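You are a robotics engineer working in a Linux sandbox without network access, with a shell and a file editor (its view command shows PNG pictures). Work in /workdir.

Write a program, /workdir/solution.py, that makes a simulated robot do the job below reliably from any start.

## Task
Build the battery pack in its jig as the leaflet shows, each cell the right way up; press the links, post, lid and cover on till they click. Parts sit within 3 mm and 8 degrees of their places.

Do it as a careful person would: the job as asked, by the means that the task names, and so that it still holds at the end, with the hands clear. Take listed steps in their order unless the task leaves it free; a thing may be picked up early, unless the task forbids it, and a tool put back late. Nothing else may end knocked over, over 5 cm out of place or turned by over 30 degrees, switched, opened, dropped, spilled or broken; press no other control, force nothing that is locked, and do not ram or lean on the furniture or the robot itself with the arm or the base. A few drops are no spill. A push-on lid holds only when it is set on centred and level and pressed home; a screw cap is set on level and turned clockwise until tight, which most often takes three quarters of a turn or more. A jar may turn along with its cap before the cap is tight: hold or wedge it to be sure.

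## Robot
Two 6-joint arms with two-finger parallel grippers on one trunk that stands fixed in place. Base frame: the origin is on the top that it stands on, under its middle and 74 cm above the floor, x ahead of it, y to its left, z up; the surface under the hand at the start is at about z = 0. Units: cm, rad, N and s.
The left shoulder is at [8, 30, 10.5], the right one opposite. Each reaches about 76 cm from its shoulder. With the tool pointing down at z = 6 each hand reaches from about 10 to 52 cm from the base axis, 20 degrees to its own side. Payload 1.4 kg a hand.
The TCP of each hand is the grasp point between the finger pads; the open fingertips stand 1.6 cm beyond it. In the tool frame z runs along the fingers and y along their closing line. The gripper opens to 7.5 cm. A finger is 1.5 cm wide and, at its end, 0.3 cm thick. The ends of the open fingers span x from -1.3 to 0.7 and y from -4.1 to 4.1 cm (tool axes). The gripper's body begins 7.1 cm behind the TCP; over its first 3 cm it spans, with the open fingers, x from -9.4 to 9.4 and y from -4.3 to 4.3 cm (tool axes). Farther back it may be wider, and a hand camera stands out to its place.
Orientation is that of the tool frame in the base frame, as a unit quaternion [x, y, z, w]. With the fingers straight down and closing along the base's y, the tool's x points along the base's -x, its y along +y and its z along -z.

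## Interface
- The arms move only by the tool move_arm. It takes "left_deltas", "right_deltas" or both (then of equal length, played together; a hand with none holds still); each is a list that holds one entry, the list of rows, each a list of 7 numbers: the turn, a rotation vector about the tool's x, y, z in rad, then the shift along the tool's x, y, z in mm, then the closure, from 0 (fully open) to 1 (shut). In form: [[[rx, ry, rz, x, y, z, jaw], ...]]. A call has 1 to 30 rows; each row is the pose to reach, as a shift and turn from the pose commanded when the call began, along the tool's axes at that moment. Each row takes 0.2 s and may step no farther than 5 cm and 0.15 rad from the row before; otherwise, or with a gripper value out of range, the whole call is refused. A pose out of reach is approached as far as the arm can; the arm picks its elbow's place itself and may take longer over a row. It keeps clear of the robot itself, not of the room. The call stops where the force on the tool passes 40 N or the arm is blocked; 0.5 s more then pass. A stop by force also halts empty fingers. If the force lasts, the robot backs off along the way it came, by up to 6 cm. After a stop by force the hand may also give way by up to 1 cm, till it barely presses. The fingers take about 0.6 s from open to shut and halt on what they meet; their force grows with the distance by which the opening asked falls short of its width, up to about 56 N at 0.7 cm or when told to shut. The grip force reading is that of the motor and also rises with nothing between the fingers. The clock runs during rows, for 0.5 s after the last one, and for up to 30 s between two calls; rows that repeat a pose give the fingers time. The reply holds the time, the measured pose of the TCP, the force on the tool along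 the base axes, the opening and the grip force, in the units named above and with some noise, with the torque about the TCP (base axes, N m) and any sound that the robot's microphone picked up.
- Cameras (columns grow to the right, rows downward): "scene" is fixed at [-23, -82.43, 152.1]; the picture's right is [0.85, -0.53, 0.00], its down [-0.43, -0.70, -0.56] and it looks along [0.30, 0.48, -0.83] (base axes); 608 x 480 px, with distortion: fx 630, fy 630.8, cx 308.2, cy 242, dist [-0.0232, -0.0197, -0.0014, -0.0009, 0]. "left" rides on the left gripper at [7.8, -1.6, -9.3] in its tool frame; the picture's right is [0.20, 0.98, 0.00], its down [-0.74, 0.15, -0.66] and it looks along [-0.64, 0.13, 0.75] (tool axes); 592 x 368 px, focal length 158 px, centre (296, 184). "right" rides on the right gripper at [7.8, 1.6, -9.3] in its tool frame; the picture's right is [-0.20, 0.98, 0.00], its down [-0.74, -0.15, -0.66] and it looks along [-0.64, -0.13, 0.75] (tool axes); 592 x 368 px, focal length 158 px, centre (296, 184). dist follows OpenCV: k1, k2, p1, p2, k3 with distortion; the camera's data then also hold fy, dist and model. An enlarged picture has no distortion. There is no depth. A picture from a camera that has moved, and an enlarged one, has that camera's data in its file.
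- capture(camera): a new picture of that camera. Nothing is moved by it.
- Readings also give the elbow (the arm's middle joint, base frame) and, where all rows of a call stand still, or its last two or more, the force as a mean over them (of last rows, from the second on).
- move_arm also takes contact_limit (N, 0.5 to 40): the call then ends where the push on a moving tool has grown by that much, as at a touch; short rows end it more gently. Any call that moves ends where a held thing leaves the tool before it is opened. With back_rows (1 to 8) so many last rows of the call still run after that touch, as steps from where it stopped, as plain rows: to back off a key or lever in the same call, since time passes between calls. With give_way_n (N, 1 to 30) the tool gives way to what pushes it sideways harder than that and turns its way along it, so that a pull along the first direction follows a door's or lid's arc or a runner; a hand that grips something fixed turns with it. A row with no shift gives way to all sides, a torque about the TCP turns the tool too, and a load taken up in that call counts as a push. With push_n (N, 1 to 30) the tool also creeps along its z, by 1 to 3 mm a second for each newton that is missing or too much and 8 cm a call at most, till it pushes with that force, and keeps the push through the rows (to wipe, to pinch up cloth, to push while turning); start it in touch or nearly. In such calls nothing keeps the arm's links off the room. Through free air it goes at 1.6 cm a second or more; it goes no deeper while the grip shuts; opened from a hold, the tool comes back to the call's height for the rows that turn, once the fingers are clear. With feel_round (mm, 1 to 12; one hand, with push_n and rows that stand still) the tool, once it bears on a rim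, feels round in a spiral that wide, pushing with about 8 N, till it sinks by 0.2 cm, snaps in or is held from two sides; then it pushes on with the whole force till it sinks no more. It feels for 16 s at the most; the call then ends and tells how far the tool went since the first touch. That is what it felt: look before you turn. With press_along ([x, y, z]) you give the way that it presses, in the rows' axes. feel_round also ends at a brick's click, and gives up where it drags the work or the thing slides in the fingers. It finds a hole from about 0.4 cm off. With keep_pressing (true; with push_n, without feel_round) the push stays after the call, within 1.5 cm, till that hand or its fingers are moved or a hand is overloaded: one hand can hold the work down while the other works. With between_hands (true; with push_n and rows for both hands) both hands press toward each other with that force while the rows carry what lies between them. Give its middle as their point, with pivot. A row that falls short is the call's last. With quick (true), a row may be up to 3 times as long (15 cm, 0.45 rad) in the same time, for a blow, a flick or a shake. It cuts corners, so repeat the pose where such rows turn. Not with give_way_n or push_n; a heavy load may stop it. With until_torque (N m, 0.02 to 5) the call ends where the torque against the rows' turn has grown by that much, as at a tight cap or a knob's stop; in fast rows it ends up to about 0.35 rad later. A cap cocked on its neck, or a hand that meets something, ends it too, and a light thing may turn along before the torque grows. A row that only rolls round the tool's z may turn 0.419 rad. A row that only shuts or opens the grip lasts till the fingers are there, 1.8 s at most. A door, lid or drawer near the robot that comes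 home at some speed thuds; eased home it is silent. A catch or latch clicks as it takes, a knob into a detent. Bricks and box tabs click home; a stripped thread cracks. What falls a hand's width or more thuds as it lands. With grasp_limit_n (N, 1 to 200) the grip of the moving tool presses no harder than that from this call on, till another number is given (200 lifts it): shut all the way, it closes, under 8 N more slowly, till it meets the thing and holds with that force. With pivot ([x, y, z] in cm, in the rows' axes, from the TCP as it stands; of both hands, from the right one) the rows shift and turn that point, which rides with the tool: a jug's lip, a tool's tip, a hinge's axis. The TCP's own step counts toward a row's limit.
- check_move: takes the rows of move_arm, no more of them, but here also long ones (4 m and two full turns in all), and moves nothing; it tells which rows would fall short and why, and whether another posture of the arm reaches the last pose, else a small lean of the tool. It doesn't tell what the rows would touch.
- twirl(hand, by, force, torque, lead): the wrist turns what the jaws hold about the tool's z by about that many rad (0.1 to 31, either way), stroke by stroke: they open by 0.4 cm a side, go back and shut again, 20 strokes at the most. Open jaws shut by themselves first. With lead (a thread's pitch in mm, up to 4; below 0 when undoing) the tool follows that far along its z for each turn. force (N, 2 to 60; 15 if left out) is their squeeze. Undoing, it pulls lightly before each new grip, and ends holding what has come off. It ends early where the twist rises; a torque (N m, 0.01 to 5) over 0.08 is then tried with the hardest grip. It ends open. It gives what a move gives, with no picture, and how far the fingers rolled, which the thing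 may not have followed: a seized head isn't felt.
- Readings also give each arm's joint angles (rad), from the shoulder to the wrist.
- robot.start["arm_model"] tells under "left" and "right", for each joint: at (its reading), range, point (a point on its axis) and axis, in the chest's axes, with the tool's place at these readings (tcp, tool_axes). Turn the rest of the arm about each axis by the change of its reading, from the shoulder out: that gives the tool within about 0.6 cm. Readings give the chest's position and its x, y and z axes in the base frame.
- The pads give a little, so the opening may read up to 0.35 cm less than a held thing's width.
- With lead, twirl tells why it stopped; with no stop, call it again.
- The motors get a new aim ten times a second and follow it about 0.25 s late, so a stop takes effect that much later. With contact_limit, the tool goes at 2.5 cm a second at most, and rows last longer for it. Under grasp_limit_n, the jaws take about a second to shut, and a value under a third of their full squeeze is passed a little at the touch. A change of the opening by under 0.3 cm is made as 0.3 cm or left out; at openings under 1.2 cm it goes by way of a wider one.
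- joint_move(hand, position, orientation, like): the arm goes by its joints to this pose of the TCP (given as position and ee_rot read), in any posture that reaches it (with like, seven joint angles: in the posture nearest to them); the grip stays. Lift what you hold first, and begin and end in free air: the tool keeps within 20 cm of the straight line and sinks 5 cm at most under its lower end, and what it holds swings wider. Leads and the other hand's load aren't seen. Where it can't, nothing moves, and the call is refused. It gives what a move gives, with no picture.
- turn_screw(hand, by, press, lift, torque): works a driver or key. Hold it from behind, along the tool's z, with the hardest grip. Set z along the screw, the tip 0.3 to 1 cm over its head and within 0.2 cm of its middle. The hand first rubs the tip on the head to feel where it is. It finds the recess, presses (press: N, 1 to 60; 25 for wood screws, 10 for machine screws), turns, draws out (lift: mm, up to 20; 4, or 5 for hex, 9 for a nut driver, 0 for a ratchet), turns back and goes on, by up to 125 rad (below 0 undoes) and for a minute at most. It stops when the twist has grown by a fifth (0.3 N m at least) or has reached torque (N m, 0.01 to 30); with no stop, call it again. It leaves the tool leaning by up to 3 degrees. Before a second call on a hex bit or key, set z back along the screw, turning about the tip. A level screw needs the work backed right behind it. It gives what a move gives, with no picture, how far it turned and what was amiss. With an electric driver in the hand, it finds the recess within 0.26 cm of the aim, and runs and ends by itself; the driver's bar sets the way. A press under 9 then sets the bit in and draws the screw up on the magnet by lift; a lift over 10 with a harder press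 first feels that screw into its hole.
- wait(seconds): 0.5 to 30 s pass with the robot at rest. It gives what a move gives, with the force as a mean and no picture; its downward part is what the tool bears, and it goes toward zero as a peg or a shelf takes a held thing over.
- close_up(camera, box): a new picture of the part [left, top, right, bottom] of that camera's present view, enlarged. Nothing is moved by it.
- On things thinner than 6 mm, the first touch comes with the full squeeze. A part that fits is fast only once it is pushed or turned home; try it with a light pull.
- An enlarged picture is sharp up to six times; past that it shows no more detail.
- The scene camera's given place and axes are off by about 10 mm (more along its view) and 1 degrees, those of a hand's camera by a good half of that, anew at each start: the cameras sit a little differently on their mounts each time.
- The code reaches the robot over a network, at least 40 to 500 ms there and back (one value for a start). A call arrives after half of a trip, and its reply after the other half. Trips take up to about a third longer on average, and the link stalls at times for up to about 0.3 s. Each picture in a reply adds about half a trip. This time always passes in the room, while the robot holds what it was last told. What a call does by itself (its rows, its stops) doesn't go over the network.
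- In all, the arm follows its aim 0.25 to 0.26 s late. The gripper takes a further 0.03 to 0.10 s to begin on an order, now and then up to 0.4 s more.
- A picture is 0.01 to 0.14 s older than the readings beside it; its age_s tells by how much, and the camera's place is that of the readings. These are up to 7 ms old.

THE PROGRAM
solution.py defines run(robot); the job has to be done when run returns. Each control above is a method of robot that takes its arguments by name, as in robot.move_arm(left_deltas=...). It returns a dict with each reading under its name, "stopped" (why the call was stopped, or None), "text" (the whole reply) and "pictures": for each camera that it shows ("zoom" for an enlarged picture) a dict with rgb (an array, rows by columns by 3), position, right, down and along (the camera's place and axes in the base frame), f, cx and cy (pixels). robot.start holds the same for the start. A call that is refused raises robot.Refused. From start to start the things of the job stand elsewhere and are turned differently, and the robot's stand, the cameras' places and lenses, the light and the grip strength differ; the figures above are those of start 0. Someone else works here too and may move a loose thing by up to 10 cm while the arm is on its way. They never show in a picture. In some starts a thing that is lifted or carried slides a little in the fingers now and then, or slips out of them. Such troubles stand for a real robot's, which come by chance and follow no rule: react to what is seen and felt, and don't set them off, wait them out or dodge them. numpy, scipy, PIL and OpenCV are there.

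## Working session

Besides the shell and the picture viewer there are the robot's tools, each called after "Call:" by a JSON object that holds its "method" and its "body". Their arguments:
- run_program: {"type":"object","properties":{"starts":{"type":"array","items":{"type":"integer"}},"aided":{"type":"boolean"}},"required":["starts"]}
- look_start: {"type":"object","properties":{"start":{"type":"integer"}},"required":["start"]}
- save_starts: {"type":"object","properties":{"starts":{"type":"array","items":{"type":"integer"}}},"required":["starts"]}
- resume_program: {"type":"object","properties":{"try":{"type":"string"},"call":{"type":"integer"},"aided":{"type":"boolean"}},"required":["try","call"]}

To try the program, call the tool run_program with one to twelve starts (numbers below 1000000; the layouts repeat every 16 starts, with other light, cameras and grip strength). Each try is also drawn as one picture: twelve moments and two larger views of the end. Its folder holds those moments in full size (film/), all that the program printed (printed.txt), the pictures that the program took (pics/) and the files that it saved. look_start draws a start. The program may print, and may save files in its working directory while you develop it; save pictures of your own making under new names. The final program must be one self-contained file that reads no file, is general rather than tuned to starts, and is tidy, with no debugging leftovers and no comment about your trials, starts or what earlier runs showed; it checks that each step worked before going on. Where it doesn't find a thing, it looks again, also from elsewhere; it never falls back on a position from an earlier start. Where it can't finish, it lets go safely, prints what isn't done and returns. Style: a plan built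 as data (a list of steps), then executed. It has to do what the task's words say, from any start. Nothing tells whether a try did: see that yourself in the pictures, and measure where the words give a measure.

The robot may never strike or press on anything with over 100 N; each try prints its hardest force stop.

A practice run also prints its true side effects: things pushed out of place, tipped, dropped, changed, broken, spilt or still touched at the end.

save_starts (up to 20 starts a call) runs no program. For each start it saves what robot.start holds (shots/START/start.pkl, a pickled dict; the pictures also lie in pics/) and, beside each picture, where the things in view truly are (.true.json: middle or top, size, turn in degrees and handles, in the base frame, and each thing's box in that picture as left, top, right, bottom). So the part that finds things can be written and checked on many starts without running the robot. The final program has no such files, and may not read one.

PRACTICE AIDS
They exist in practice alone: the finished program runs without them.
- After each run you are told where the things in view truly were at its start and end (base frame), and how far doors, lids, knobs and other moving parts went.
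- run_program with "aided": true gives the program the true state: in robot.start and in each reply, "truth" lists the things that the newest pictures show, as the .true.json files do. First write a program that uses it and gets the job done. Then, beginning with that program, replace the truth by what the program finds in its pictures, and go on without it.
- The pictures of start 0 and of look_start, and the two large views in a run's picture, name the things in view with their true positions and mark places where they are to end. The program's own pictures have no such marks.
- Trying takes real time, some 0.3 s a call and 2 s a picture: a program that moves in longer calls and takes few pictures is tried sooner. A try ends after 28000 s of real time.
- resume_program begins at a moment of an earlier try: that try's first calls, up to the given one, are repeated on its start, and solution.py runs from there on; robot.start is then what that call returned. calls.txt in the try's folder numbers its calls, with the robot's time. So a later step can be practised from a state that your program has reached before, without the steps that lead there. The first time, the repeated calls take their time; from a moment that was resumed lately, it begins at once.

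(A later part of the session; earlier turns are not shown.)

```bash
cd /workdir && cat src/e_arm.py src/g_ground.py
```

```text
# ---------------------------------------------------------------- arms and things

# An arm's errors, as likely sizes: its foot's pose, joint offsets, play, the TCP, the camera's mount.
FOOT, OFFSETS, PLAY, TIP, MOUNT = slice(0, 6), slice(6, 12), slice(12, 18), slice(18, 21), slice(21, 27)
ARM_DOUBT = np.r_[[0.02] * 3, [0.7] * 3, [0.03] * 6, 0.0025, [0.0015] * 2, [0.003] * 3, 0.08, 0.02, 0.08,
                  [0.006] * 3, [0.55] * 3]
# How far each joint trails its command, and a stir in the plane that swells and dies away.
FRICTION = np.array([4, 13, 6.5, 3.5, 4, 5.5]) / 1000
STIR = np.sin(np.linspace(0.4, PI, 17)) * np.array([np.cos(1.15 * np.arange(17)), np.sin(1.15 * np.arange(17))])


class Arm:
    """One arm. Poses given to it are true poses; it turns them into the robot's own by its errors."""

    def __init__(self, robot, side):
        self.robot, self.side = robot, side
        self.errors, self.slots = np.zeros(len(ARM_DOUBT)), None
        self.closure, self.clicked, self.held, self.width = 0.0, False, None, 0.0
        self.balance = self.table = None
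        self.note(robot.start)
        self.aim = self.joints_at_look = self.joints

    def note(self, reply):
        pose = shift(*reply[self.side + "_position"])
        pose[:3, :3] = Rotation.from_quat(reply[self.side + "_ee_rot"]).as_matrix()
        self.joints = backward(self.side, pose)
        self.gap, self.push = reply[self.side + "_finger_gap"], reply[self.side + "_ft_force"][Z]

    def dropped(self):
        return self.held is not None and self.gap < 0.4

    def correct(self, step):
        self.errors += step

    def foot(self, errors):
        return shoulder(self.side) @ nudge(errors[..., FOOT]) @ inverse(shoulder(self.side))

    def axis(self):
        return (self.foot(self.errors) @ shoulder(self.side))[:2, 3]

    def place(self, joints=None, errors=None):
        """The true pose of the tool."""
        joints = self.joints if joints is None else joints
        errors = self.errors if errors is None else errors
        tool = forward(self.side, joints + errors[..., OFFSETS] + errors[..., PLAY])
        return self.foot(errors) @ tool @ shift(*errors[..., TIP].T)

    def distance(self, pose):
        """How far the tool is from a pose; height counts less."""
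        return length((self.place() - pose)[:3, 3] * [1, 1, 0.45])

    def mount(self, errors=None):
        return camera_mount(self.side) @ nudge((self.errors if errors is None else errors)[..., MOUNT])

    def eye(self, joints=None):
        return self.place(joints) @ self.mount()

    def joints_for(self, poses):
        own = inverse(self.foot(self.errors)) @ poses @ shift(*-self.errors[TIP])
        return backward(self.side, own) - self.errors[OFFSETS] - self.errors[PLAY]

    def play(self, rows, **options):
        """Commands rows of joint angles; tells whether it got to the end without a touch."""
        for first in range(0, len(rows), 30):
            some = rows[first:first + 30]
            steps = offset(forward(self.side, self.aim), forward(self.side, some)) * [1, 1, 1, 10, 10, 10]
            deltas = [step + [self.closure] for step in steps.tolist()]
            try:
                reply = self.robot.move_arm(**{self.side + "_deltas": [deltas]}, **options)
            except self.robot.Refused as refusal:
                raise Trouble(refusal) from None
            self.note(reply)
            self.clicked |= any(sound in reply["text"].partition("heard:")[2] for sound in ("click", "snap"))
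            stopped, short = reply["stopped"] or "", " short" in reply["text"]
            self.aim = self.joints if stopped or short else some[-1]
            if "as much as was asked" in stopped:
                return False
            if stopped or self.dropped():
                raise Trouble(stopped or f"the {self.held.kind.name} has left the fingers")
            if short and self.distance(self.place(some[-1])) > 1:
                raise Trouble("the arm fell short")
        return True

    def spaced(self, path, pace):
        """Rows along a path of joint angles (a function of 0 to 1), easing in and out."""
        for count in itertools.count(2):
            share = np.linspace(0, 1, count)
            rows = path((share - 0.1 * np.sin(2 * PI * share))[:, None])
            poses = forward(self.side, rows)
            steps = offset(poses[:-1], poses[1:])
            if length(steps[:, :3]).max() < 0.11 and length(steps[:, 3:]).max() < pace:
                return rows[1:]

    def line(self, joints, pose, pace):
        start = self.place(joints)
        step = offset(start, pose)
        return self.spaced(lambda share: self.joints_for(start @ nudge(share * step)), pace)

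    def lead(self, rows, free=True, **options):
        """Moves through rows with each joint's command ahead of it by its friction. In free air, what
        is left over at the end tells how far the arm stands off its command."""
        if np.abs(self.aim - self.joints).max() > 0.04:
            self.relax()
        ahead, commands = self.aim - self.joints, []
        for before, row in zip([self.joints, *rows], rows):
            ahead = np.clip(ahead + 5 * (row - before), -FRICTION, FRICTION)
            commands.append(row + ahead)
        arrived = self.play(np.array(commands), **options)
        if arrived and free:
            self.aim = self.aim + 0.6 * (self.joints - rows[-1])
        return arrived

    def follow(self, stations):
        """Goes by the joints from station to station."""
        self.lead(np.concatenate([self.spaced(lambda share: start + share * (end - start), 3.6)
                                  for start, end in zip([self.joints, *stations], stations)]))

    def slide(self, pose, pace=1.0, **options):
        """Goes in a straight line; tells whether it got there."""
        return self.lead(self.line(self.joints, pose, pace), **options)

    def feel_down(self, pose):
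        """Goes down to a pose, unless it touches something; a first light touch may be no more than friction."""
        return any(self.slide(pose, contact_limit=limit) or self.place()[Z, 3] - pose[Z, 3] < 0.4 for limit in (9, 12, 15))

    def reach(self, pose, within):
        """Goes to a pose, and again while it is farther off than that; tells whether it came near."""
        for _ in range(4):
            if self.distance(pose) > within:
                self.slide(pose)
        return self.distance(pose) < 3 * within

    def rise(self, height):
        self.slide(shift(z=height) @ self.place())

    def lean(self, pose, stir=0.0):
        """Aims at a pose beyond what the tool touches, and stirs round it that far."""
        rows = self.line(self.aim, pose, 0.4)
        self.play(np.r_[rows, self.joints_for(shift(*stir * STIR) @ pose)] if stir else rows)

    def relax(self):
        start, end = self.aim, self.joints
        self.play(self.spaced(lambda share: start + share * (end - start), 1.0))

    def open_to(self, gap):
        closure = float(np.clip(1 - gap / FULL_GAP, 0, 1))
        if closure != self.closure:
            self.closure = closure
            self.play(self.aim[None])


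class Thing:
    """A thing on the bench. Its pose is in its holder's axes (a hand, or the thing that it is built
    onto), or the table's; it is None while the thing has to be looked for. A thing that has fallen onto
    others lies askew."""

    def __init__(self, kind):
        self.kind, self.shape = kind, kind.shape
        self.pose = self.holder = self.slots = None
        self.askew = False

    @property
    def loose(self):
        return bool(self.kind.grasps) and self.holder is None

    def place(self):
        return self.pose if self.holder is None else self.holder.place() @ self.pose

    def middle(self):
        return carry(self.place(), self.shape.middle[None])[0]

    def correct(self, step):
        if self.pose is not None:
            self.pose = self.pose @ nudge(step)


def doubt(pose, turns, shifts):
    """The spread of a pose in its own axes, for likely turns and shifts along the axes that it is given in."""
    back = np.kron(np.eye(2), pose[:3, :3].T) * np.r_[turns, shifts]
    return back @ back.T


class Belief:
    """A Kalman filter over the errors of the arms and the poses of the things."""

    def __init__(self, arms, things):
        self.members, size = [*arms, *things], 0
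        for member in self.members:
            count = len(ARM_DOUBT) if member in arms else 6
            member.slots, size = np.arange(size, size + count), size + count
        self.spread = np.zeros((size, size))
        for arm in arms:
            self.restart(arm, np.diag(ARM_DOUBT ** 2))

    def restart(self, member, spread):
        self.spread[member.slots] = self.spread[:, member.slots] = 0
        self.loosen(member, spread)

    def loosen(self, member, spread):
        self.spread[np.ix_(member.slots, member.slots)] += spread

    def forget_play(self, arm):
        """The farther an arm has gone since its last look, the less is known about its play."""
        way = length(arm.joints - arm.joints_at_look)
        kept = 0.85 * math.exp(-way / 0.4) if way > 1e-4 else 1.0
        slots, arm.joints_at_look = arm.slots[PLAY], arm.joints
        arm.errors[PLAY] *= kept
        self.spread[slots] *= kept
        self.spread[:, slots] *= kept
        self.spread[slots, slots] += (1 - kept ** 2) * ARM_DOUBT[PLAY] ** 2

    def expect(self, arm, thing):
        """The thing's pose for the arm's camera, how that hangs on the state, and its spread."""
        tiny, world = 1e-5, thing.place()
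        seen = inverse(arm.eye()) @ world
        errors = arm.errors + tiny * np.eye(len(ARM_DOUBT))
        tools = arm.place() if thing.holder is arm else arm.place(errors=errors)
        slopes = np.zeros((6, len(self.spread)))
        slopes[:, arm.slots] = offset(seen, inverse(tools @ arm.mount(errors)) @ world).T / tiny
        member = thing
        while isinstance(member, Thing) and member.slots is not None:
            place = member.place()
            slopes[:, member.slots] = offset(world, place @ nudge(tiny * np.eye(6)) @ inverse(place) @ world).T / tiny
            member = member.holder
        radius, sight = thing.shape.radius, inverse(seen)[:3, 3] - thing.shape.middle
        spread = slopes @ self.spread @ slopes.T + np.diag([(0.001 + 0.01 / radius) ** 2] * 3 + [1e-4] * 3)
        spread[3:, 3:] += np.outer(sight, sight) * (0.0005 + 0.008 / radius) ** 2
        return seen, slopes, spread

    def learn(self, slopes, spread, step, information):
        prior = np.linalg.inv(spread)
        gain = self.spread @ slopes.T @ prior
        self.spread -= gain @ (spread - np.linalg.inv(prior + information)) @ gain.T
        self.spread = (self.spread + self.spread.T) / 2
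        for member in self.members:
            member.correct(gain[member.slots] @ step)


# ---------------------------------------------------------------- free space

CORNER, EXTENT = np.array([-15, -100]), (95, 200)
SQUARES = grid(*map(np.arange, EXTENT)) + CORNER + 0.5
TALL, LOW = 25, 6
TUCKED_RADIUS, TUCKED_HEIGHT = 22, 17
FINE, NEAR, WIDE = range(3)
# The boxes round the arms' feet, the mast's foot and the mast: front, middle to either side, half width, top.
FRAME = np.array([[8.1, 30, 9.8, 4.33], [3.5, 0, 3.2, 3.5], [1.6, 0, 1.0, 99]])


def distances(arms, spots):
    """How far spots on the table are from each arm's axis."""
    return length(spots[:, None] - np.array([arm.axis() for arm in arms]))


class Ground:
    """How high unknown things may stand on each square of the table: no higher than where a camera saw past."""

    def __init__(self, arms):
        self.heights = np.where(distances(arms, SQUARES).min(1) < TUCKED_RADIUS + 12, TUCKED_HEIGHT - 6, TALL)
        self.pictures = []

    def carve(self, things):
        for arm, joints, picture in self.pictures:
            eye = arm.eye(joints)
            table = cv2.medianBlur(np.uint8(picture.off_table < 3), 5) > 0
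            known = picture.mask([(thing.shape.solids, inverse(eye) @ thing.place()) for thing in things], 4)
            bare, low = (cv2.erode(np.uint8(mask & ~picture.covered), disc(2)) > 0 for mask in (table, table | known))
            for level in range(0, TALL, 3):
                points = carry(inverse(eye), np.c_[SQUARES, np.full(len(SQUARES), level)])
                pixels = picture.project(points)
                shown = picture.inside(pixels) & (points[:, Z] > 1) & (eye[Z, 3] - level > 0.3 * length(points))
                free = shown & (bare if level < LOW else low)[picture.index(pixels)]
                self.heights[free] = np.minimum(self.heights[free], level)
        self.pictures = []


class Relief:
    """The heights of all that stands on the table, by the millimetre, grown by a fine, a near and a wide margin.
    What is unknown is taken to end that much sooner than the cameras have shown."""

    def __init__(self, ground, arms, things, daring):
        ground.carve(things)
        bodies = [carry(thing.place(), solid.corners) for thing in things for solid in thing.shape.solids]
        layer = np.zeros(np.multiply(EXTENT, 10), np.uint8)
        for corners in sorted(bodies, key=lambda corners: corners[:, Z].max()):
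            hull = cv2.convexHull(np.int32((corners[:, :2] - CORNER) * 10)[:, ::-1].copy())
            cv2.fillConvexPoly(layer, hull, round(10 * corners[:, Z].max()))
        ground.heights[cv2.dilate(layer[5::10, 5::10].copy(), disc(2)).ravel() > 0] = 0
        self.bare = cv2.erode(np.uint8(ground.heights == 0).reshape(EXTENT), disc(3)).ravel() > 0
        unknown = ground.heights * (ground.heights > LOW) * (distances(arms, SQUARES).min(1) > 10)
        unknown = cv2.erode(np.uint8(unknown).reshape(EXTENT), disc(daring)).ravel()
        mast = length(SQUARES - np.mean([arm.axis() for arm in arms], 0) + [6, 0]) < 5.5
        unknown = np.uint8(np.where(mast, TALL, unknown)).reshape(EXTENT)
        layer, self.layers = np.maximum(layer, np.kron(unknown, np.full((10, 10), 10, np.uint8))), []
        for margin in (1, 4, 10):
            layer = cv2.dilate(layer, disc(margin))
            self.layers.append(layer)

    def room(self, points, margin):
        """How far the lowest of some points stays above what is under it."""
        layer = self.layers[margin]
        index = np.clip(((points[..., :2] - CORNER) * 10).astype(int), 0, np.subtract(layer.shape, 1))
        return (points[..., Z] - layer[index[..., 0], index[..., 1]] / 10).min(-1)


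def finger_points():
    shares = np.linspace(0, 1, 4)[:, None, None]
    rings = np.concatenate([low + shares * (high - low) for low, high in (one.outlines for one in finger_solids(1, -6.3))])
    return np.concatenate([rings.reshape(-1, 3)] + [
        rings[:, side] + share * (rings[:, side + 1] - rings[:, side]) for side in (0, 2) for share in (0.25, 0.5, 0.75)])


FINGER_POINTS = finger_points()
BODY_POINTS = np.r_[grid(np.linspace(-9.4, 0.9, 7), np.linspace(-4.3, 4.3, 5), [-6.3]),
                    grid([-9.4, -4.4, 0.9], [-4.3, 0, 4.3], [-9, -12, -16]),
                    grid([4, 7.3, 9.7], [-2.9, 0, 2.9], [-9.6, -12.5])]


def spread_fingers(gaps):
    return FINGER_POINTS + np.sign(FINGER_POINTS) * [0, 1, 0] * (np.reshape(gaps, (-1, 1, 1)) - 1) / 2


def hand_points(arm, joints, gaps):
    """Points on the fingers, and on the gripper's body, the camera and the wrist."""
    tools, gaps = arm.place(joints), np.reshape(gaps, (-1, 1, 1))
    body = BODY_POINTS + np.sign(BODY_POINTS) * [0, 1, 0] * np.maximum(gaps / 2 - 1.3, 0) * (BODY_POINTS[:, Z:] > -7)
    elbow, pitch, wrist = (pose[:, :3, 3] for pose in arm.foot(arm.errors) @ np.array(links(arm.side, joints)[:3]))
    forearm = np.stack([wrist, pitch, 0.7 * pitch + 0.3 * elbow], 1) - [0, 0, 3.5]
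    forearm[..., Z] += TALL * (forearm[..., Z] > TUCKED_HEIGHT + 4)
    return carry(tools, spread_fingers(gaps)), np.concatenate([carry(tools, body), forearm], 1)


def column_room(side, joints, points):
    """How far groups of points, in the robot's own axes, stay from an arm's foot, shoulder and upper arm."""
    hub = (shoulder(side) @ spin(Z, joints[..., 0]) @ shift(2))[..., None, :3, 3]
    upper = unit(links(side, joints)[0][..., None, :3, 3] - hub)
    along = np.clip(((points - hub) * upper).sum(-1, keepdims=True), 0, UPPER_ARM)
    foot = np.hypot(length(points[..., :2] - shoulder(side)[:2, 3]), np.maximum(points[..., Z] - 5, 0))
    return np.min([foot - 3.8, length(points - hub) - 4.5, length(points - hub - along * upper) - 2.4], (0, -1))


def frame_room(points):
    """How far groups of points, in the robot's own axes, stay from its frame."""
    x, y, z = np.moveaxis(points[..., None], -2, 0)
    beyond = np.stack([x - FRAME[:, 0], np.abs(np.abs(y) - FRAME[:, 1]) - FRAME[:, 2], z - FRAME[:, 3]])
    return (np.linalg.norm(np.maximum(beyond, 0), axis=0) + np.minimum(beyond.max(0), 0)).min((-1, -2))


def own_room(arm, joints, gaps):
    """How far the hand stays from where the robot would stop it short of itself."""
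    tools = forward(arm.side, joints)
    fingers, body = carry(tools, spread_fingers(gaps)), carry(tools, np.r_[
        grid(np.linspace(-9.4, -0.2, 5), np.linspace(-4.8, 4.8, 5), [-7.1, -9, -12]),
        carry(camera_mount(arm.side), grid([-1.6, 0, 1.6], [-2, 0, 2], [-0.2, 0.6]))])
    return np.min([column_room(arm.side, joints, np.concatenate([fingers, body], 1)) - 0.5,
                   frame_room(fingers) - 1.6, frame_room(body)], 0)
```

```bash
cd /workdir && cat src/f_sight.py
```

```text
# ---------------------------------------------------------------- finding and measuring

VIEW = np.array([592, 368])
POCKET_FLOOR = 0.3
# How a fallen thing may be tilted out of a rest, and how high its lowest point may lie.
TILTS = np.r_[[EYE], spin(X, [-0.4, 0.4]), spin(Y, [-0.4, 0.4])]
PERCHES = np.array([0.3, 1.5, 4.0])


@dataclass
class Sighting:
    """One fit of a thing to a picture, what the filter needs to learn from it, and the guess that it began with."""
    pose: np.ndarray
    edges: float
    paint: float
    evidence: tuple
    guess: np.ndarray
    askew: bool

    @property
    def merit(self):
        return self.edges + 0.5 * self.paint - 0.08 * self.askew

    @property
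    def good(self):
        return self.edges > 0.62 and self.paint > -0.1 and self.merit > 0.85


def best_of(sightings):
    return max(sightings, key=lambda sighting: sighting.merit, default=None)


def alike(kind, first, second, turn=0.3, way=0.8):
    steps = offset(first @ kind.twins, second)
    return bool(((length(steps[:, :3]) < turn) & (length(steps[:, 3:]) < way)).any())


class Sight:
    """What is known about the bench, and the ways of looking that keep it up to date."""

    def __init__(self, robot):
        self.robot = robot
        self.arms = [Arm(robot, side) for side in SIDES]
        self.things = [Thing(kind) for kind in KINDS for _ in range(kind.count)]
        self.belief = Belief(self.arms, self.things)
        self.at_work = False

    def all(self, kind):
        return [thing for thing in self.things if thing.kind is kind]

    def one(self, kind):
        return self.all(kind)[0]

    def known(self):
        return [thing for thing in self.things if thing.pose is not None]

    def missing(self, kind):
        return [thing for thing in self.all(kind) if thing.pose is None]

    def placed(self, arm, things):
        back = inverse(arm.eye())
        return [(thing.shape, back @ thing.place()) for thing in things]

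    def others(self, arm, thing):
        return self.placed(arm, [other for other in self.known() if other is not thing])

    def picture(self, arm, around=None, bare=False):
        """A picture of the arm's camera, enlarged around some points of the table if they are given."""
        self.belief.forget_play(arm)
        if around is None:
            data = self.robot.capture(camera=arm.side)["pictures"][arm.side]
        else:
            points = carry(inverse(arm.eye()), around)
            pixels = np.clip(158.1 * points[:, :2] / np.maximum(points[:, 2:], 2) + VIEW / 2, 0, VIEW)
            half = VIEW / 2 * np.clip(((np.ptp(pixels, axis=0) + 12) / VIEW).max() * 1.1, 1 / 6, 1)
            middle = np.clip((pixels.min(0) + pixels.max(0)) / 2, half, VIEW - half)
            frame = [int(round(edge)) for edge in (*(middle - half), *(middle + half))]
            data = self.robot.close_up(camera=arm.side, box=frame)["pictures"]["zoom"]
        picture = Picture(data, arm.balance, arm.table)
        if not bare:
            solids = finger_solids(arm.gap, -6.9) + [GRIPPER_BODY]
            picture.covered = picture.mask([(solids, inverse(arm.mount()))], 1 + picture.focal / 200)
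        return picture

    def close_picture(self, arm, thing, margin):
        corners = carry(thing.place(), thing.shape.corners)
        return self.picture(arm, (corners[:, None] + margin * grid([-1, 1], [-1, 1], [0])).reshape(-1, 3))

    def calibrate(self, arm):
        """Learns the camera's colours from the grey gripper and the table, and its place from the fingers."""
        arm.open_to(FULL_GAP)
        tint = tints(self.robot.capture(camera=arm.side)["pictures"][arm.side]["rgb"])
        grey, table = (np.median(part.reshape(-1, 3), 0) for part in (tint[320:360, 270:320], tint[:150]))
        arm.balance, arm.table = np.r_[grey[:2], table[2]], (table - grey)[:2]
        fingers = Thing(Kind("fingers", Shape(*finger_solids(arm.gap))))
        fingers.pose, fingers.holder = EYE, arm
        picture = self.picture(arm, carry(arm.place(), grid([0], [-6, 6], [2.5, -2])), bare=True)
        sighting = best_of(self.measure(arm, picture, fingers, []) for _ in range(3))
        if sighting.edges < 0.7:
            raise Trouble(f"the {arm.side} camera does not show its fingers clearly")
        self.belief.learn(*sighting.evidence)

    def measure(self, arm, picture, thing, others=None, hint=None):
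        """Fits a thing to a picture, from a hint, from where it is expected, or from where its paint matches."""
        shape, sightings = thing.shape, []
        others = self.others(arm, thing) if others is None else others
        expected, slopes, spread = self.belief.expect(arm, thing)
        chosen = picture.unhidden(shape, expected, shape.spots, others, itself=False)
        for attempt in range(3):
            start = expected if hint is None else hint
            if attempt != (hint is None and picture.blur(shape, expected, spread) > 3):
                start = picture.climb(shape, expected[None], np.linalg.cholesky(spread)[None], chosen)[0][0]
            pose, information, edges = picture.fit(shape, start, expected, spread, others)
            match, whole = picture.paint_match(shape, pose, picture.unhidden(shape, pose, shape.spots, others))
            step = offset(expected, pose)
            likely = step @ np.linalg.solve(spread, step) < 45
            sightings.append(Sighting(pose, edges * likely, match / max(whole, 1), (slopes, spread, step, information),
                                      thing.pose, thing.askew))
            best = best_of(sightings)
            if best.edges > 0.8 or (attempt and best.paint < 0):
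                break
        return best

    def look(self, arm, thing, picture=None, edges=1.0):
        """Measures a thing that should be about where it is thought to be; tells whether it is.
        Of a thing that is sure to be there, that share of its edges will do, whatever its paint."""
        if picture is None:
            picture = self.close_picture(arm, thing, np.sqrt(np.trace(self.belief.expect(arm, thing)[2][3:, 3:])))
        sighting = self.measure(arm, picture, thing)
        seen = sighting.good or sighting.edges > edges
        if seen:
            self.belief.learn(*sighting.evidence)
        return seen

    def refit(self, arm, thing, pose, doubts):
        """Measures a thing that is sure to be near a pose, allowing it more and more likely turns and shifts."""
        thing.pose, tried = pose, []
        picture = self.close_picture(arm, thing, 0.7)
        for number, (turns, shifts) in enumerate(doubts):
            self.unsure(thing, pose, turns, shifts)
            sighting = self.measure(arm, picture, thing)
            tried.append((sighting.merit - 0.06 * number, number, sighting))
            if sighting.good or sighting.edges > 0.7:
                break
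        _, number, sighting = max(tried)
        self.unsure(thing, pose, *doubts[number])
        if sighting.edges > 0.45:
            self.belief.learn(*sighting.evidence)
        return sighting

    def in_view(self, arm, picture, thing):
        """The share of the thing's near side that the picture can show, and how well its paint matches there."""
        shape, pose = thing.shape, inverse(arm.eye()) @ thing.place()
        spots = carry(pose, shape.spots)
        front = (spots * (shape.normals @ pose[:3, :3].T)).sum(1) < 0
        pixels = picture.project(spots)
        shown = front & picture.inside(pixels) & ~picture.covered[picture.index(pixels)] & (spots[:, 2] > 1)
        shown[shown] = picture.unhidden(shape, pose, shape.spots[shown], self.others(arm, thing), itself=False)
        match, whole = picture.paint_match(shape, pose, shown)
        return shown.sum() / front.sum(), match / max(whole, 1)

    def tied(self, arm):
        """Whether the arm knows where it stands among the things found so far."""
        return min((np.trace(self.belief.expect(arm, thing)[2][3:, 3:]) for thing in self.known()), default=0) < 0.7

    def pockets(self, kind):
        """The floors of the pockets in which such things can stand."""
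        floors = [np.zeros((0, 3))]
        for wanted, owner, places in ((CELL, RACK, POCKETS), (CELL, BASE, HOLES), (SENSOR, STAND, [(0, 0)])):
            holder = self.one(owner)
            if kind is wanted and holder.pose is not None and not holder.loose:
                floors.append(carry(holder.place(), np.array([[x, y, POCKET_FLOOR] for x, y in places])))
        return np.concatenate(floors)

    def buried(self, kind, pose):
        """Whether a thing at this pose would reach into the table or, outside of pockets, into a known thing."""
        spots = carry(pose, kind.shape.spots)
        inside = spots[:, Z] < -0.4
        for other in self.known():
            own = carry(inverse(other.place()), spots)
            inside |= np.any([solid.contains(own, -0.25) for solid in other.shape.solids], 0)
        beside = (length(spots[:, None, :2] - self.pockets(kind)[:, :2]) > 1.5).all(1)
        return (inside & beside).mean() > 0.03

    def guesses(self, arm, picture, kind, starts, turns, shifts):
        """The likeliest poses near these for a thing not yet known, going by paint alone. Its likely turns
        are about the table's axes; its likely shifts are the columns of a matrix."""
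        eye, shape, some = arm.eye(), kind.shape, slice(None, None, 2)
        starts = starts[np.argsort(-picture.paint_match(shape, inverse(eye) @ starts, some)[0])[:36]]
        steps, back = np.zeros((len(starts), 6, 6)), np.swapaxes(starts[:, :3, :3], 1, 2)
        steps[:, :3, :3], steps[:, 3:, 3:] = back * turns, back @ shifts
        steps[:, 3:, :3] = np.cross(shape.middle, steps[:, :3, :3], axisb=1, axisc=1)
        poses, matches = picture.climb(shape, inverse(eye) @ starts, steps, some, 24, 7)
        shares = matches / np.maximum(picture.paint_match(shape, poses, some)[1], 1)
        found = []
        for index in np.argsort(-shares * np.abs(matches) ** 0.5):
            pose = eye @ poses[index]
            if shares[index] > 0.1 and len(found) < 3 and not any(alike(kind, pose, other) for other in found):
                found += [] if self.taken(arm, kind, pose) or self.buried(kind, pose) else [pose]
        return found

    def resting_guesses(self, arm, picture, kind, spot):
        """Guesses for a thing that stands in a pocket or rests on the table."""
        pockets = [pocket for pocket in self.pockets(kind) if length(pocket[:2] - spot[:2]) < 1.5]
        if pockets:
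            starts, slack = shift(*pockets[0]) @ kind.rests[:-1], 0.15
        else:
            starts, slack = shift(*spot[:2]) @ kind.lies, 0.5 + 0.1 * kind.shape.radius
        return self.guesses(arm, picture, kind, starts, (0, 0, 0.25), np.diag([slack, slack, 0]))

    def askew_guesses(self, arm, picture, kind, spot):
        """Guesses for a thing that lies tilted or raised somewhere on the line of sight to a spot."""
        eye = arm.eye()[:3, 3]
        sight, slack = unit(spot - eye), 0.3 + 0.1 * kind.shape.radius
        tilted = (TILTS[:, None] @ kind.lies).reshape(-1, 4, 4)
        tilted[:, :3, 3] -= carry(tilted, kind.shape.middle[None])[:, 0]
        heights = PERCHES[:, None] - carry(tilted, kind.shape.corners)[..., Z].min(1)
        starts = shift(*(eye + sight * (heights.T[..., None] - eye[Z]) / sight[Z]).T) @ tilted
        picture = picture.without([(shape.solids, pose) for shape, pose in self.placed(arm, self.known()) if shape is kind.shape])
        shifts = slack * np.eye(3) + (1 - slack / 2) * np.outer(sight, sight)
        return self.guesses(arm, picture, kind, starts.reshape(-1, 4, 4), (0.22,) * 3, shifts)

    def taken(self, arm, kind, pose):
        """Whether a known thing could be the one that the arm sees at this pose."""
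        for other in self.known():
            if other.kind is kind:
                away = carry(inverse(other.place()) @ pose, kind.shape.middle[None])[0] - kind.shape.middle
                if away @ np.linalg.solve(self.belief.expect(arm, other)[2][3:, 3:] + 0.25 * np.eye(3), away) < 10:
                    return True
        return False

    def unsure(self, thing, pose, turns, shifts):
        """Gives a thing a pose, with likely errors along its holder's axes."""
        spread = doubt(pose, turns, shifts)
        if thing.kind.round:
            spread[Z] = spread[:, Z] = 0
        thing.pose = pose
        self.belief.restart(thing, spread)

    def lay(self, thing, pose, askew=False):
        """Takes a thing to be loose, and about at this pose. A round one that lies askew is rolled till its y is level."""
        thing.holder, thing.askew = None, askew
        if askew:
            roll = math.atan2(pose[Z, Y], pose[Z, X]) * thing.kind.round
            self.unsure(thing, pose @ spin(Z, roll), (0.12,) * 3, (0.5,) * 3)
        else:
            self.unsure(thing, pose, (0.004, 0.004, 0.12), (0.5, 0.5, 0.03))

    def try_out(self, arm, picture, thing, guess, askew, hint=None):
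        """Measures a missing thing as if it were known to be about at this pose."""
        self.lay(thing, guess, askew)
        sighting = self.measure(arm, picture, thing, hint=hint)
        sighting.edges *= self.in_view(arm, picture, thing)[0] > 0.45
        thing.pose = None
        if askew and self.buried(thing.kind, arm.eye() @ sighting.pose):
            sighting.edges = 0
        return sighting

    def identify(self, arm, picture, thing, spot, anyhow, hunch=None):
        """Tries to make out a missing thing about a spot, if need be lying anyhow; tells whether it did.
        A thing whose ends differ has to fit clearly better one way round than the other."""
        kind = thing.kind
        tried = [] if hunch is None else [self.try_out(arm, picture, thing, hunch, thing.askew)]
        for guess in self.resting_guesses(arm, picture, kind, spot):
            if not any(alike(kind, guess, one.guess) and not one.askew for one in tried):
                tried.append(self.try_out(arm, picture, thing, guess, False))
        if anyhow and not any(one.merit > 1.1 for one in tried):
            for guess in self.askew_guesses(arm, picture, kind, spot):
                rough = self.try_out(arm, picture, thing, guess, True)
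                tried += [rough, self.try_out(arm, picture, thing, arm.eye() @ rough.pose, True)]
        best = max((one for one in tried if one.good), key=lambda one: one.merit + 0.1 * (one.guess is hunch), default=None)
        if best and len(kind.twins) == 1 and (hunch is None or not alike(kind, hunch, best.guess)):
            turned = self.try_out(arm, picture, thing, best.guess @ spin(Z, PI), best.askew, best.pose @ spin(Z, PI))
            best = best_of([best, turned]) if abs(best.merit - turned.merit) > 0.05 else None
        if best and best.good and not self.taken(arm, kind, arm.eye() @ best.pose):
            self.lay(thing, best.guess, best.askew)
            self.belief.learn(*best.evidence)
        return thing.pose is not None

    def blobs(self, arm, picture, kind, paints):
        """Points on the table for each patch of these paints that could be such a thing and that
        no known thing explains, nearest first."""
        plain_paint = kind.paint in ("steel", "black", "shiny")
        alike_things = [thing for thing in self.known() if plain_paint or set(paints) & set(thing.shape.paints)]
        grow = 1 + picture.focal / 100
        explained = picture.mask([(shape.solids, pose) for shape, pose in self.placed(arm, alike_things)], grow)
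        ground = (picture.off_table < 3) | (picture.score("wood") > 0) | picture.mask(
            [(shape.solids, pose) for shape, pose in self.placed(arm, self.known())], grow)
        mask = np.uint8(np.any([picture.score(paint) > 0 for paint in paints], 0) & ~explained & ~picture.covered)
        count, labels, stats, _ = cv2.connectedComponentsWithStats(cv2.morphologyEx(mask, cv2.MORPH_CLOSE, disc(1)))
        eye, found = arm.eye(), []
        for label in np.flatnonzero(stats[1:, cv2.CC_STAT_AREA] > picture.focal ** 2 / 2500) + 1:
            patch = np.uint8(labels == label)
            rays = picture.rays(np.argwhere(patch)[:, ::-1]) @ eye[:3, :3].T
            if (unit(rays)[:, Z] > -0.3).any():
                continue
            depths = (kind.shape.middle[Z] * 1.3 - eye[Z, 3]) / rays[:, Z]
            points = eye[:3, 3] + rays * depths[:, None]
            size = ((depths / picture.focal) ** 2 / length(rays)).sum() / (kind.shape.spot_area * len(kind.shape.spots))
            rim = (cv2.dilate(patch, disc(grow + 3)) > cv2.dilate(patch, disc(grow))) & ~picture.covered
            on_table = ground[rim].sum() > rim.sum() * (0.6 if kind is SENSOR else 0.35)
            if 0.05 < size < (2 if kind is CELL else 0.7) and on_table and length(points.mean(0) - eye[:3, 3]) < 56:
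                found.append(points)
        return sorted(found, key=lambda points: length(points.mean(0) - eye[:3, 3]))

    def find_all(self, arm, picture, kind):
        """Makes out the missing things of a kind that a close picture shows."""
        eye = arm.eye()
        for pocket in sorted(self.pockets(kind), key=lambda point: length(point - eye[:3, 3])):
            shown = picture.inside(picture.project(carry(inverse(eye), pocket + kind.shape.corners))).all()
            if shown and self.missing(kind) and not self.taken(arm, kind, shift(*pocket)):
                self.identify(arm, picture, self.missing(kind)[0], pocket, False)
        for points in self.blobs(arm, picture, kind, kind.clues):
            in_pocket = length(self.pockets(kind)[:, :2] - points.mean(0)[:2]).min(initial=9) < 2
            if self.missing(kind) and (self.at_work or not (in_pocket or kind is SENSOR)):
                self.identify(arm, picture, self.missing(kind)[0], points.mean(0), self.at_work)

    def discover(self, arm, picture):
        """Takes a close look at whatever in a whole picture could be a missing thing."""
        for kind in KINDS:
            spots = []
            for _ in range(6):
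                blobs = self.blobs(arm, picture, kind, kind.clues) if self.missing(kind) else []
                blobs = [points for points in blobs if all(length(points.mean(0) - spot) > 2 for spot in spots)]
                if not blobs:
                    break
                spots.append(blobs[0].mean(0))
                margin = grid([-1, 1], [-1, 1], [-1, 1]) * (1.2 + 0.1 * kind.shape.radius)
                close = self.picture(arm, (blobs[0][:, None] + margin).reshape(-1, 3))
                for wanted in (kind, CELL, SENSOR)[:3 if kind in (RACK, STAND) else 1]:
                    self.find_all(arm, close, wanted)
```

```bash
cd /workdir && cat src/i_skills.py src/j_plan.py
```

```text
# ---------------------------------------------------------------- doing the work

# Looks over the bench, as (heading, radius, height, roll): the ring is always taken, the rest while things are missing.
RING = [(heading, TUCKED_RADIUS, TUCKED_HEIGHT, 0) for heading in (1.25, 0.65, 0.05, -0.55)]
FARTHER = [(0.95, 32, 15, 0), (0.35, 32, 15, 0), (-0.25, 32, 15, 0), (-0.85, 28, 15, 0),
           (0.1, 38, 14, 1.5), (0.7, 38, 14, -1.5), (0.9, 22, 17, 1.7), (-0.2, 22, 17, -1.7)]
INWARD = [(heading, 17, 12.5, 0, -0.22) for heading in (1.2, 0.6, 0.0, -0.6)]
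# Where a part that sticks on its way in is tried next, aside from its line.
PECKS = [(0, 0), (0, 0), (0.17, 0), (-0.17, 0), (0, 0.17), (0, -0.17), (0.2, 0.2), (-0.2, -0.2), (0.2, -0.2), (-0.2, 0.2)]
ATTEMPTS, MOST_DARING = 24, 5
HARDEST_PUSH = 33


@dataclass
class Step:
    """Sets a part on its seat, a pose in the axes of the thing that takes it. At the entered height over
    its seat it is past every rim; it is then pressed till it clicks, or let go at one of the drops."""
    name: str
    kind: Kind
    onto: Kind
    seat: np.ndarray
    entered: float
    clicks: bool = False
    drops: tuple = (0.0,)


def nearest_twin(kind, pose, grip, tool):
    """Of the tool poses that hold a part at this pose, the one most like a given one."""
    options = pose @ kind.twins @ grip
    return options[length(offset(tool, options)[:, :3]).argmin()]


class Builder(Sight):
    """Carries out steps."""

    def __init__(self, robot):
        super().__init__(robot)
        self.ground = Ground(self.arms)
        self.failures, self.daring, self.just_put = [], 0, None
        self.looks = [(arm, look) for looks in (FARTHER, INWARD, RING) for arm in self.arms[::-1] for look in looks]

    def planner(self, wanted=None):
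        """A planner for the bench as it is; a wanted thing that lies askew is not in its own way."""
        standing = [thing for thing in self.known() if not isinstance(thing.holder, Arm) and not (thing is wanted and thing.askew)]
        return Planner(self.arms, Relief(self.ground, self.arms, standing, self.daring), self.failures, self.daring)

    def park(self, arm):
        if np.abs(arm.joints - tucked(arm, PARKED)).max() > 0.1:
            arm.follow(self.planner().route(arm, tucked(arm, PARKED)))

    def travel(self, arm, joints):
        for other in self.arms:
            if other is not arm:
                self.park(other)
        arm.follow(self.planner().route(arm, joints))

    def view(self, arm):
        """Takes in all that the camera shows: landmarks, things that have gone, things that were missing."""
        picture = self.picture(arm)
        self.ground.pictures.append((arm, arm.joints, picture))
        distances = {thing: length(thing.middle() - arm.eye()[:3, 3]) for thing in self.known()}
        for thing, distance in distances.items():
            if thing.kind is not CELL and distance < 60 and self.in_view(arm, picture, thing)[0] > 0.5:
                if not self.tied(arm):
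                    self.look(arm, thing)
                elif not thing.kind.grasps and distance < 45:
                    self.look(arm, thing, picture)
        if self.tied(arm):
            for thing in [thing for thing, distance in distances.items() if thing.loose and distance < 30]:
                share, paint = self.in_view(arm, picture, thing)
                if share > 0.7 and paint < 0.1:
                    self.find_again(arm, thing)
            self.discover(arm, picture)

    def look_again(self, spot):
        """Lines up every look of both arms, first those toward a spot."""
        looks = [(arm, look) for arm in self.arms for look in RING + FARTHER + INWARD]
        middles = [carry(over_table(arm.side, *look), np.array([[-9, 0, look[2]]]))[0] for arm, look in looks]
        self.looks = [looks[index] for index in np.argsort(length(middles - spot * [1, 1, 0]))]

    def lose(self, thing):
        self.look_again(thing.middle())
        thing.pose = thing.holder = None

    def find_again(self, arm, thing):
        """Measures a loose thing afresh; it counts as missing if it is not about where it was."""
        pose, middle, picture = thing.pose, thing.middle(), self.close_picture(arm, thing, 1.0)
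        thing.pose = None
        if not self.identify(arm, picture, thing, middle, self.at_work, pose):
            self.look_again(middle)
        return thing.pose is not None

    def begin(self):
        for arm in self.arms:
            arm.follow([tucked(arm, PARKED / 2)])
        for arm in self.arms[::-1]:
            self.calibrate(arm)
            arm.open_to(0)
            for heading, *_ in RING:
                arm.follow([tucked(arm, heading)])
                self.view(arm)
        self.search(*KINDS)
        self.at_work = True

    def search(self, *kinds):
        """Works through the looks that are lined up while a thing of these kinds is missing."""
        for _ in range(len(self.looks)):
            if not any(self.missing(kind) for kind in kinds):
                return
            arm, look = self.looks.pop(0)
            with contextlib.suppress(Trouble):
                arm.open_to(0)
                self.travel(arm, backward(arm.side, over_table(arm.side, *look)))
                self.view(arm)

    def take(self, move):
        """Picks a thing up, unless a look from above shows that the plan no longer fits."""
        arm, thing, grasp = move.arm, move.thing, move.grasp
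        arm.open_to(min(arm.gap, grasp.width + OPEN_TO_TAKE))
        self.travel(arm, raised(arm, arm.joints_for(move.tool), move.tool[Z, 3] + 7))
        arm.open_to(grasp.width + OPEN_TO_TAKE)
        self.view(arm)
        if thing.pose is None or length(thing.middle() - move.tool[:3, 3]) > thing.shape.radius + 3:
            return
        if not self.find_again(arm, thing):
            return self.view(arm)
        tool = nearest_twin(thing.kind, thing.place(), grasp.pose, move.tool)
        step = offset(move.tool, tool)
        if length(step[:3]) > 0.4 or length(step[3:]) > 3 or not self.planner(thing).fits(arm, tool, grasp.width + OPEN_TO_TAKE):
            return
        arm.follow([arm.joints_for(above(tool, RETREAT))])
        if not (arm.feel_down(tool) and arm.reach(tool, 0.16)):
            raise Trouble(f"the fingers met something on their way to the {thing.kind.name}")
        arm.open_to(0)
        if abs(arm.gap - grasp.width) > 0.5:
            arm.open_to(grasp.width + OPEN_TO_TAKE)
            raise Trouble(f"the fingers missed the {thing.kind.name}")
        slip = nudge(offset(arm.place(), tool) * [0, 1, 0, 1, 0, 1])
        arm.held, arm.width = thing, grasp.width
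        thing.holder, thing.pose, thing.askew = arm, slip @ inverse(grasp.pose), False
        arm.rise(RETREAT)
        self.look_in_hand(arm)

    def look_in_hand(self, arm):
        """Measures how the held thing sits in the fingers, between which it may have slid and turned."""
        self.refit(arm, arm.held, arm.held.pose,
                   [((0.02, turn, 0.02), (way, 0.05, way)) for turn, way in ((0.05, 0.2), (0.15, 0.45), (0.4, 0.9))])

    @staticmethod
    def let_go(arm):
        arm.held = None
        arm.relax()
        arm.open_to(arm.width + OPEN_TO_LEAVE)
        arm.rise(RETREAT)

    def set_down(self, move):
        """Leaves the held thing on the table."""
        arm, thing = move.arm, move.thing
        self.travel(arm, arm.joints_for(shift(z=RETREAT) @ move.tool))
        self.look_in_hand(arm)
        tool = nearest_twin(thing.kind, move.target, inverse(thing.pose), move.tool)
        arm.slide(shift(z=0.6) @ tool)
        arm.slide(shift(z=-0.25) @ tool, pace=0.3, free=False)
        self.lay(thing, tool @ thing.pose)
        self.let_go(arm)

    def look_at_pack(self, arm, holder):
        """Measures the thing that takes a part or, if that is hidden, the one under it; tells whether it could."""
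        if holder.holder:
            self.belief.loosen(holder, np.diag([0.001] * 3 + [0.02] * 3) ** 2)
        return self.look(arm, holder, edges=0.52) or (holder.holder and self.look_at_pack(arm, holder.holder))

    def insert(self, move, step):
        """Lines the held part up over its seat, guides it in and presses it home, unless a look from
        above shows that the plan no longer fits."""
        arm, thing, holder = move.arm, move.thing, self.one(step.onto)
        hover = self.planner().hover(thing.kind, move.target)
        self.travel(arm, arm.joints_for(shift(z=hover - move.drop) @ move.tool))
        if not self.look_at_pack(arm, holder):
            raise Trouble(f"the {holder.kind.name} does not show clearly")
        self.look_in_hand(arm)
        seat = nearest_twin(thing.kind, holder.place() @ step.seat, inverse(thing.pose), move.tool)
        if length(offset(move.tool, shift(z=move.drop) @ seat) / [0.1, 0.1, 0.1, 0.5, 0.5, 0.5]) > 1:
            return
        arm.clicked = False
        goal = step.entered if step.clicks else move.drop + 0.12
        if not self.guide_in(arm, seat, hover - 0.5, goal, step.entered) or (step.clicks and not self.press(arm, seat)):
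            arm.slide(shift(z=hover) @ seat)
            raise Trouble(f"the {thing.kind.name} does not go home")
        self.just_put = move
        self.settle(thing, step)
        self.let_go(arm)

    def settle(self, thing, step):
        """Takes a thing to be on its seat."""
        thing.holder, thing.askew = self.one(step.onto), False
        self.unsure(thing, step.seat, (0.005,) * 3, (0.03,) * 3)

    def guide_in(self, arm, seat, height, goal, enough):
        """Brings the held part down from one height over its seat to the goal, or at least deep enough.
        Where it sticks, it is lifted a little and tried a bit aside."""
        for aside in PECKS:
            line = shift(*aside) @ seat
            arm.slide(shift(z=height) @ line)
            arm.reach(shift(z=height) @ line, 0.1)
            height = self.ease_down(arm, line, goal, enough)
            if arm.clicked or height <= max(goal, enough):
                return True
            height += 0.5
        return False

    @staticmethod
    def ease_down(arm, seat, goal, enough):
        """Lowers the held part with a light push and a stir where it sticks; gives the height that it came to."""
        stalls, height = 0, arm.place()[Z, 3] - seat[Z, 3]
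        while height > goal and stalls < 1 + (height > enough) and not arm.clicked:
            before, lower = height, shift(z=max(height - 0.8, goal - 0.25)) @ seat
            if stalls:
                arm.lean(lower, stir=0.4)
            else:
                arm.slide(lower, pace=0.4, free=False)
            height = arm.place()[Z, 3] - seat[Z, 3]
            stalls = 0 if before - height > 0.3 else stalls + 1
        return height

    @staticmethod
    def press(arm, seat):
        """Pushes down harder and harder; tells whether something clicked."""
        for depth in np.arange(0.6, 9, 0.6):
            if arm.clicked or arm.push > HARDEST_PUSH:
                break
            arm.lean(shift(z=-depth) @ seat)
        return arm.clicked

    def inspect(self, arm, thing, step):
        """Checks that a part sits on its seat; if not, it counts as loose again."""
        arm.follow([raised(arm, arm.joints, self.just_put.tool[Z, 3] + RETREAT + 3)])
        self.just_put = None
        self.look_at_pack(arm, thing.holder)
        sighting = self.refit(arm, thing, step.seat, [((0.015,) * 3, (0.05, 0.05, way)) for way in (0.2, 1.2)])
        if not step.clicks and sighting.paint < -0.2:
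            self.lose(thing)
            raise Trouble(f"the {thing.kind.name} is not where it was put")
        if not step.clicks and sighting.good and (thing.pose - step.seat)[Z, 3] > min(step.entered, 0.8):
            self.lay(thing, thing.place(), askew=True)
            raise Trouble(f"the {thing.kind.name} sits too high")
        self.settle(thing, step)

    def candidates(self, step):
        """The things that could serve for a step: the one in hand, else one that is in the seat's way, else all loose ones."""
        held = [arm.held for arm in self.arms if arm.held]
        if held:
            return held
        self.search(step.kind, step.onto)
        if self.missing(step.onto):
            return []
        loose = [thing for thing in self.known() if thing.kind is step.kind and thing.loose]
        seat = self.one(step.onto).place() @ step.seat
        return [thing for thing in loose if length((thing.place() - seat)[:2, 3]) < 1.5] or loose

    def rethink(self, step, things):
        """With no way in sight, dares closer to the unknown; then also starts over with the parts."""
        self.daring += 1
        if self.daring > MOST_DARING:
            raise Hopeless(f"no way was found to get the {step.kind.name} to its place")
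        if not things:
            self.look_again(np.array([30, 0, 0]))
        for thing in things if self.daring % 2 == 0 else []:
            if thing.loose:
                self.lose(thing)
            else:
                self.set_down(self.planner().any_stop(thing.holder))

    def choose(self, things, goal):
        """The next move, if there is one: first for a thing that lies askew, as it may be in the way of others."""
        for thing in things:
            move = thing.askew and self.planner(thing).next_move([thing], goal)
            if move:
                return move
        return self.planner().next_move(things, goal)

    def advance(self, step):
        """Makes one move toward a step's end; tells whether the step is done."""
        if self.just_put:
            self.inspect(self.just_put.arm, self.just_put.thing, step)
            return True
        things, holder = self.candidates(step), self.one(step.onto)
        for thing in things:
            if thing.loose and not step.clicks and alike(step.kind, thing.place(), holder.place() @ step.seat, 0.27, 0.3):
                self.settle(thing, step)
                return True
        move = things and self.choose(things, Goal(holder.place() @ step.seat, step.drops))
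        if not move:
            self.rethink(step, things)
            return False
        held = move.arm.held
        try:
            if move.target is None:
                self.take(move)
            elif move.final:
                self.insert(move, step)
            else:
                self.set_down(move)
        except Trouble:
            self.failures += [move] * (1 if move.arm.dropped() else 2)
            raise
        self.failures += [move] * (move.arm.held is held)
        return False

    def recover(self):
        """Takes stock after some trouble, and draws the hands back from the work."""
        for arm in self.arms:
            if arm.dropped():
                self.lose(arm.held)
                arm.held = None
            arm.relax()
            if arm.place()[Z, 3] < 10:
                if not arm.held and arm.closure == 1:
                    arm.open_to(arm.gap + OPEN_TO_LEAVE)
                arm.follow([raised(arm, arm.joints, arm.place()[Z, 3] + RETREAT)])

    def accomplish(self, step):
        self.failures, self.daring, troubled = [], 0, False
        for _ in range(ATTEMPTS):
            try:
                if troubled:
                    self.recover()
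                troubled = False
                if self.advance(step):
                    return
            except Trouble as trouble:
                print(f"{step.name}: {trouble}")
                troubled = True
        raise Hopeless("too many tries")

    def finish(self):
        """Sets down whatever is still held, and parks both arms."""
        for arm in self.arms:
            with contextlib.suppress(Trouble):
                self.recover()
                if arm.held:
                    self.set_down(self.planner().any_stop(arm))
        for arm in self.arms:
            with contextlib.suppress(Trouble):
                self.park(arm)


# ---------------------------------------------------------------- the plan

HOLE_FLOOR, CELL_TOP = 0.3, 4.6
PLUS_UP = [hole for number, hole in enumerate(HOLES) if number % 4 in (1, 2)]
MINUS_UP = [hole for hole in HOLES if hole not in PLUS_UP]
CELL_DROPS = (0.0, 1.45, 1.8)

PLAN = [
    Step("base into the jig", BASE, JIG, shift(z=0.4), entered=0.35),
    Step("heat sensor into its hole", SENSOR, BASE, shift(*SENSOR_HOLE, 1.2), entered=1.0, drops=(0.0, 0.7)),
    *[Step(f"plus-up cell {number}", CELL, BASE, shift(*hole, HOLE_FLOOR), entered=1.9, drops=CELL_DROPS)
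      for number, hole in enumerate(PLUS_UP, 1)],
    *[Step(f"minus-up cell {number}", CELL, BASE, shift(*hole, CELL_TOP) @ FLIPPED, entered=1.9, drops=CELL_DROPS)
      for number, hole in enumerate(MINUS_UP, 1)],
    *[Step(f"link {number}", LINK, BASE, shift(*fin, CELL_TOP), entered=0.45, clicks=True)
      for number, fin in enumerate(LINK_FINS, 1)],
    Step("terminal post", POST, BASE, shift(*POST_FIN, CELL_TOP), entered=0.45, clicks=True),
    Step("lid", LID, BASE, shift(z=2.4), entered=0.4, clicks=True),
    Step("contact cover", COVER, LID, shift(*POST_FIN, 4.85), entered=0.6, clicks=True),
]


def run(robot):
    builder, to_do = Builder(robot), list(PLAN)
    try:
        builder.begin()
        while to_do:
            builder.accomplish(to_do[0])
            to_do.pop(0)
    except (Trouble, Hopeless, robot.Refused) as trouble:
        print(f"Stopped: {trouble}. Not done: {', '.join(step.name for step in to_do)}.")
    builder.finish()
```

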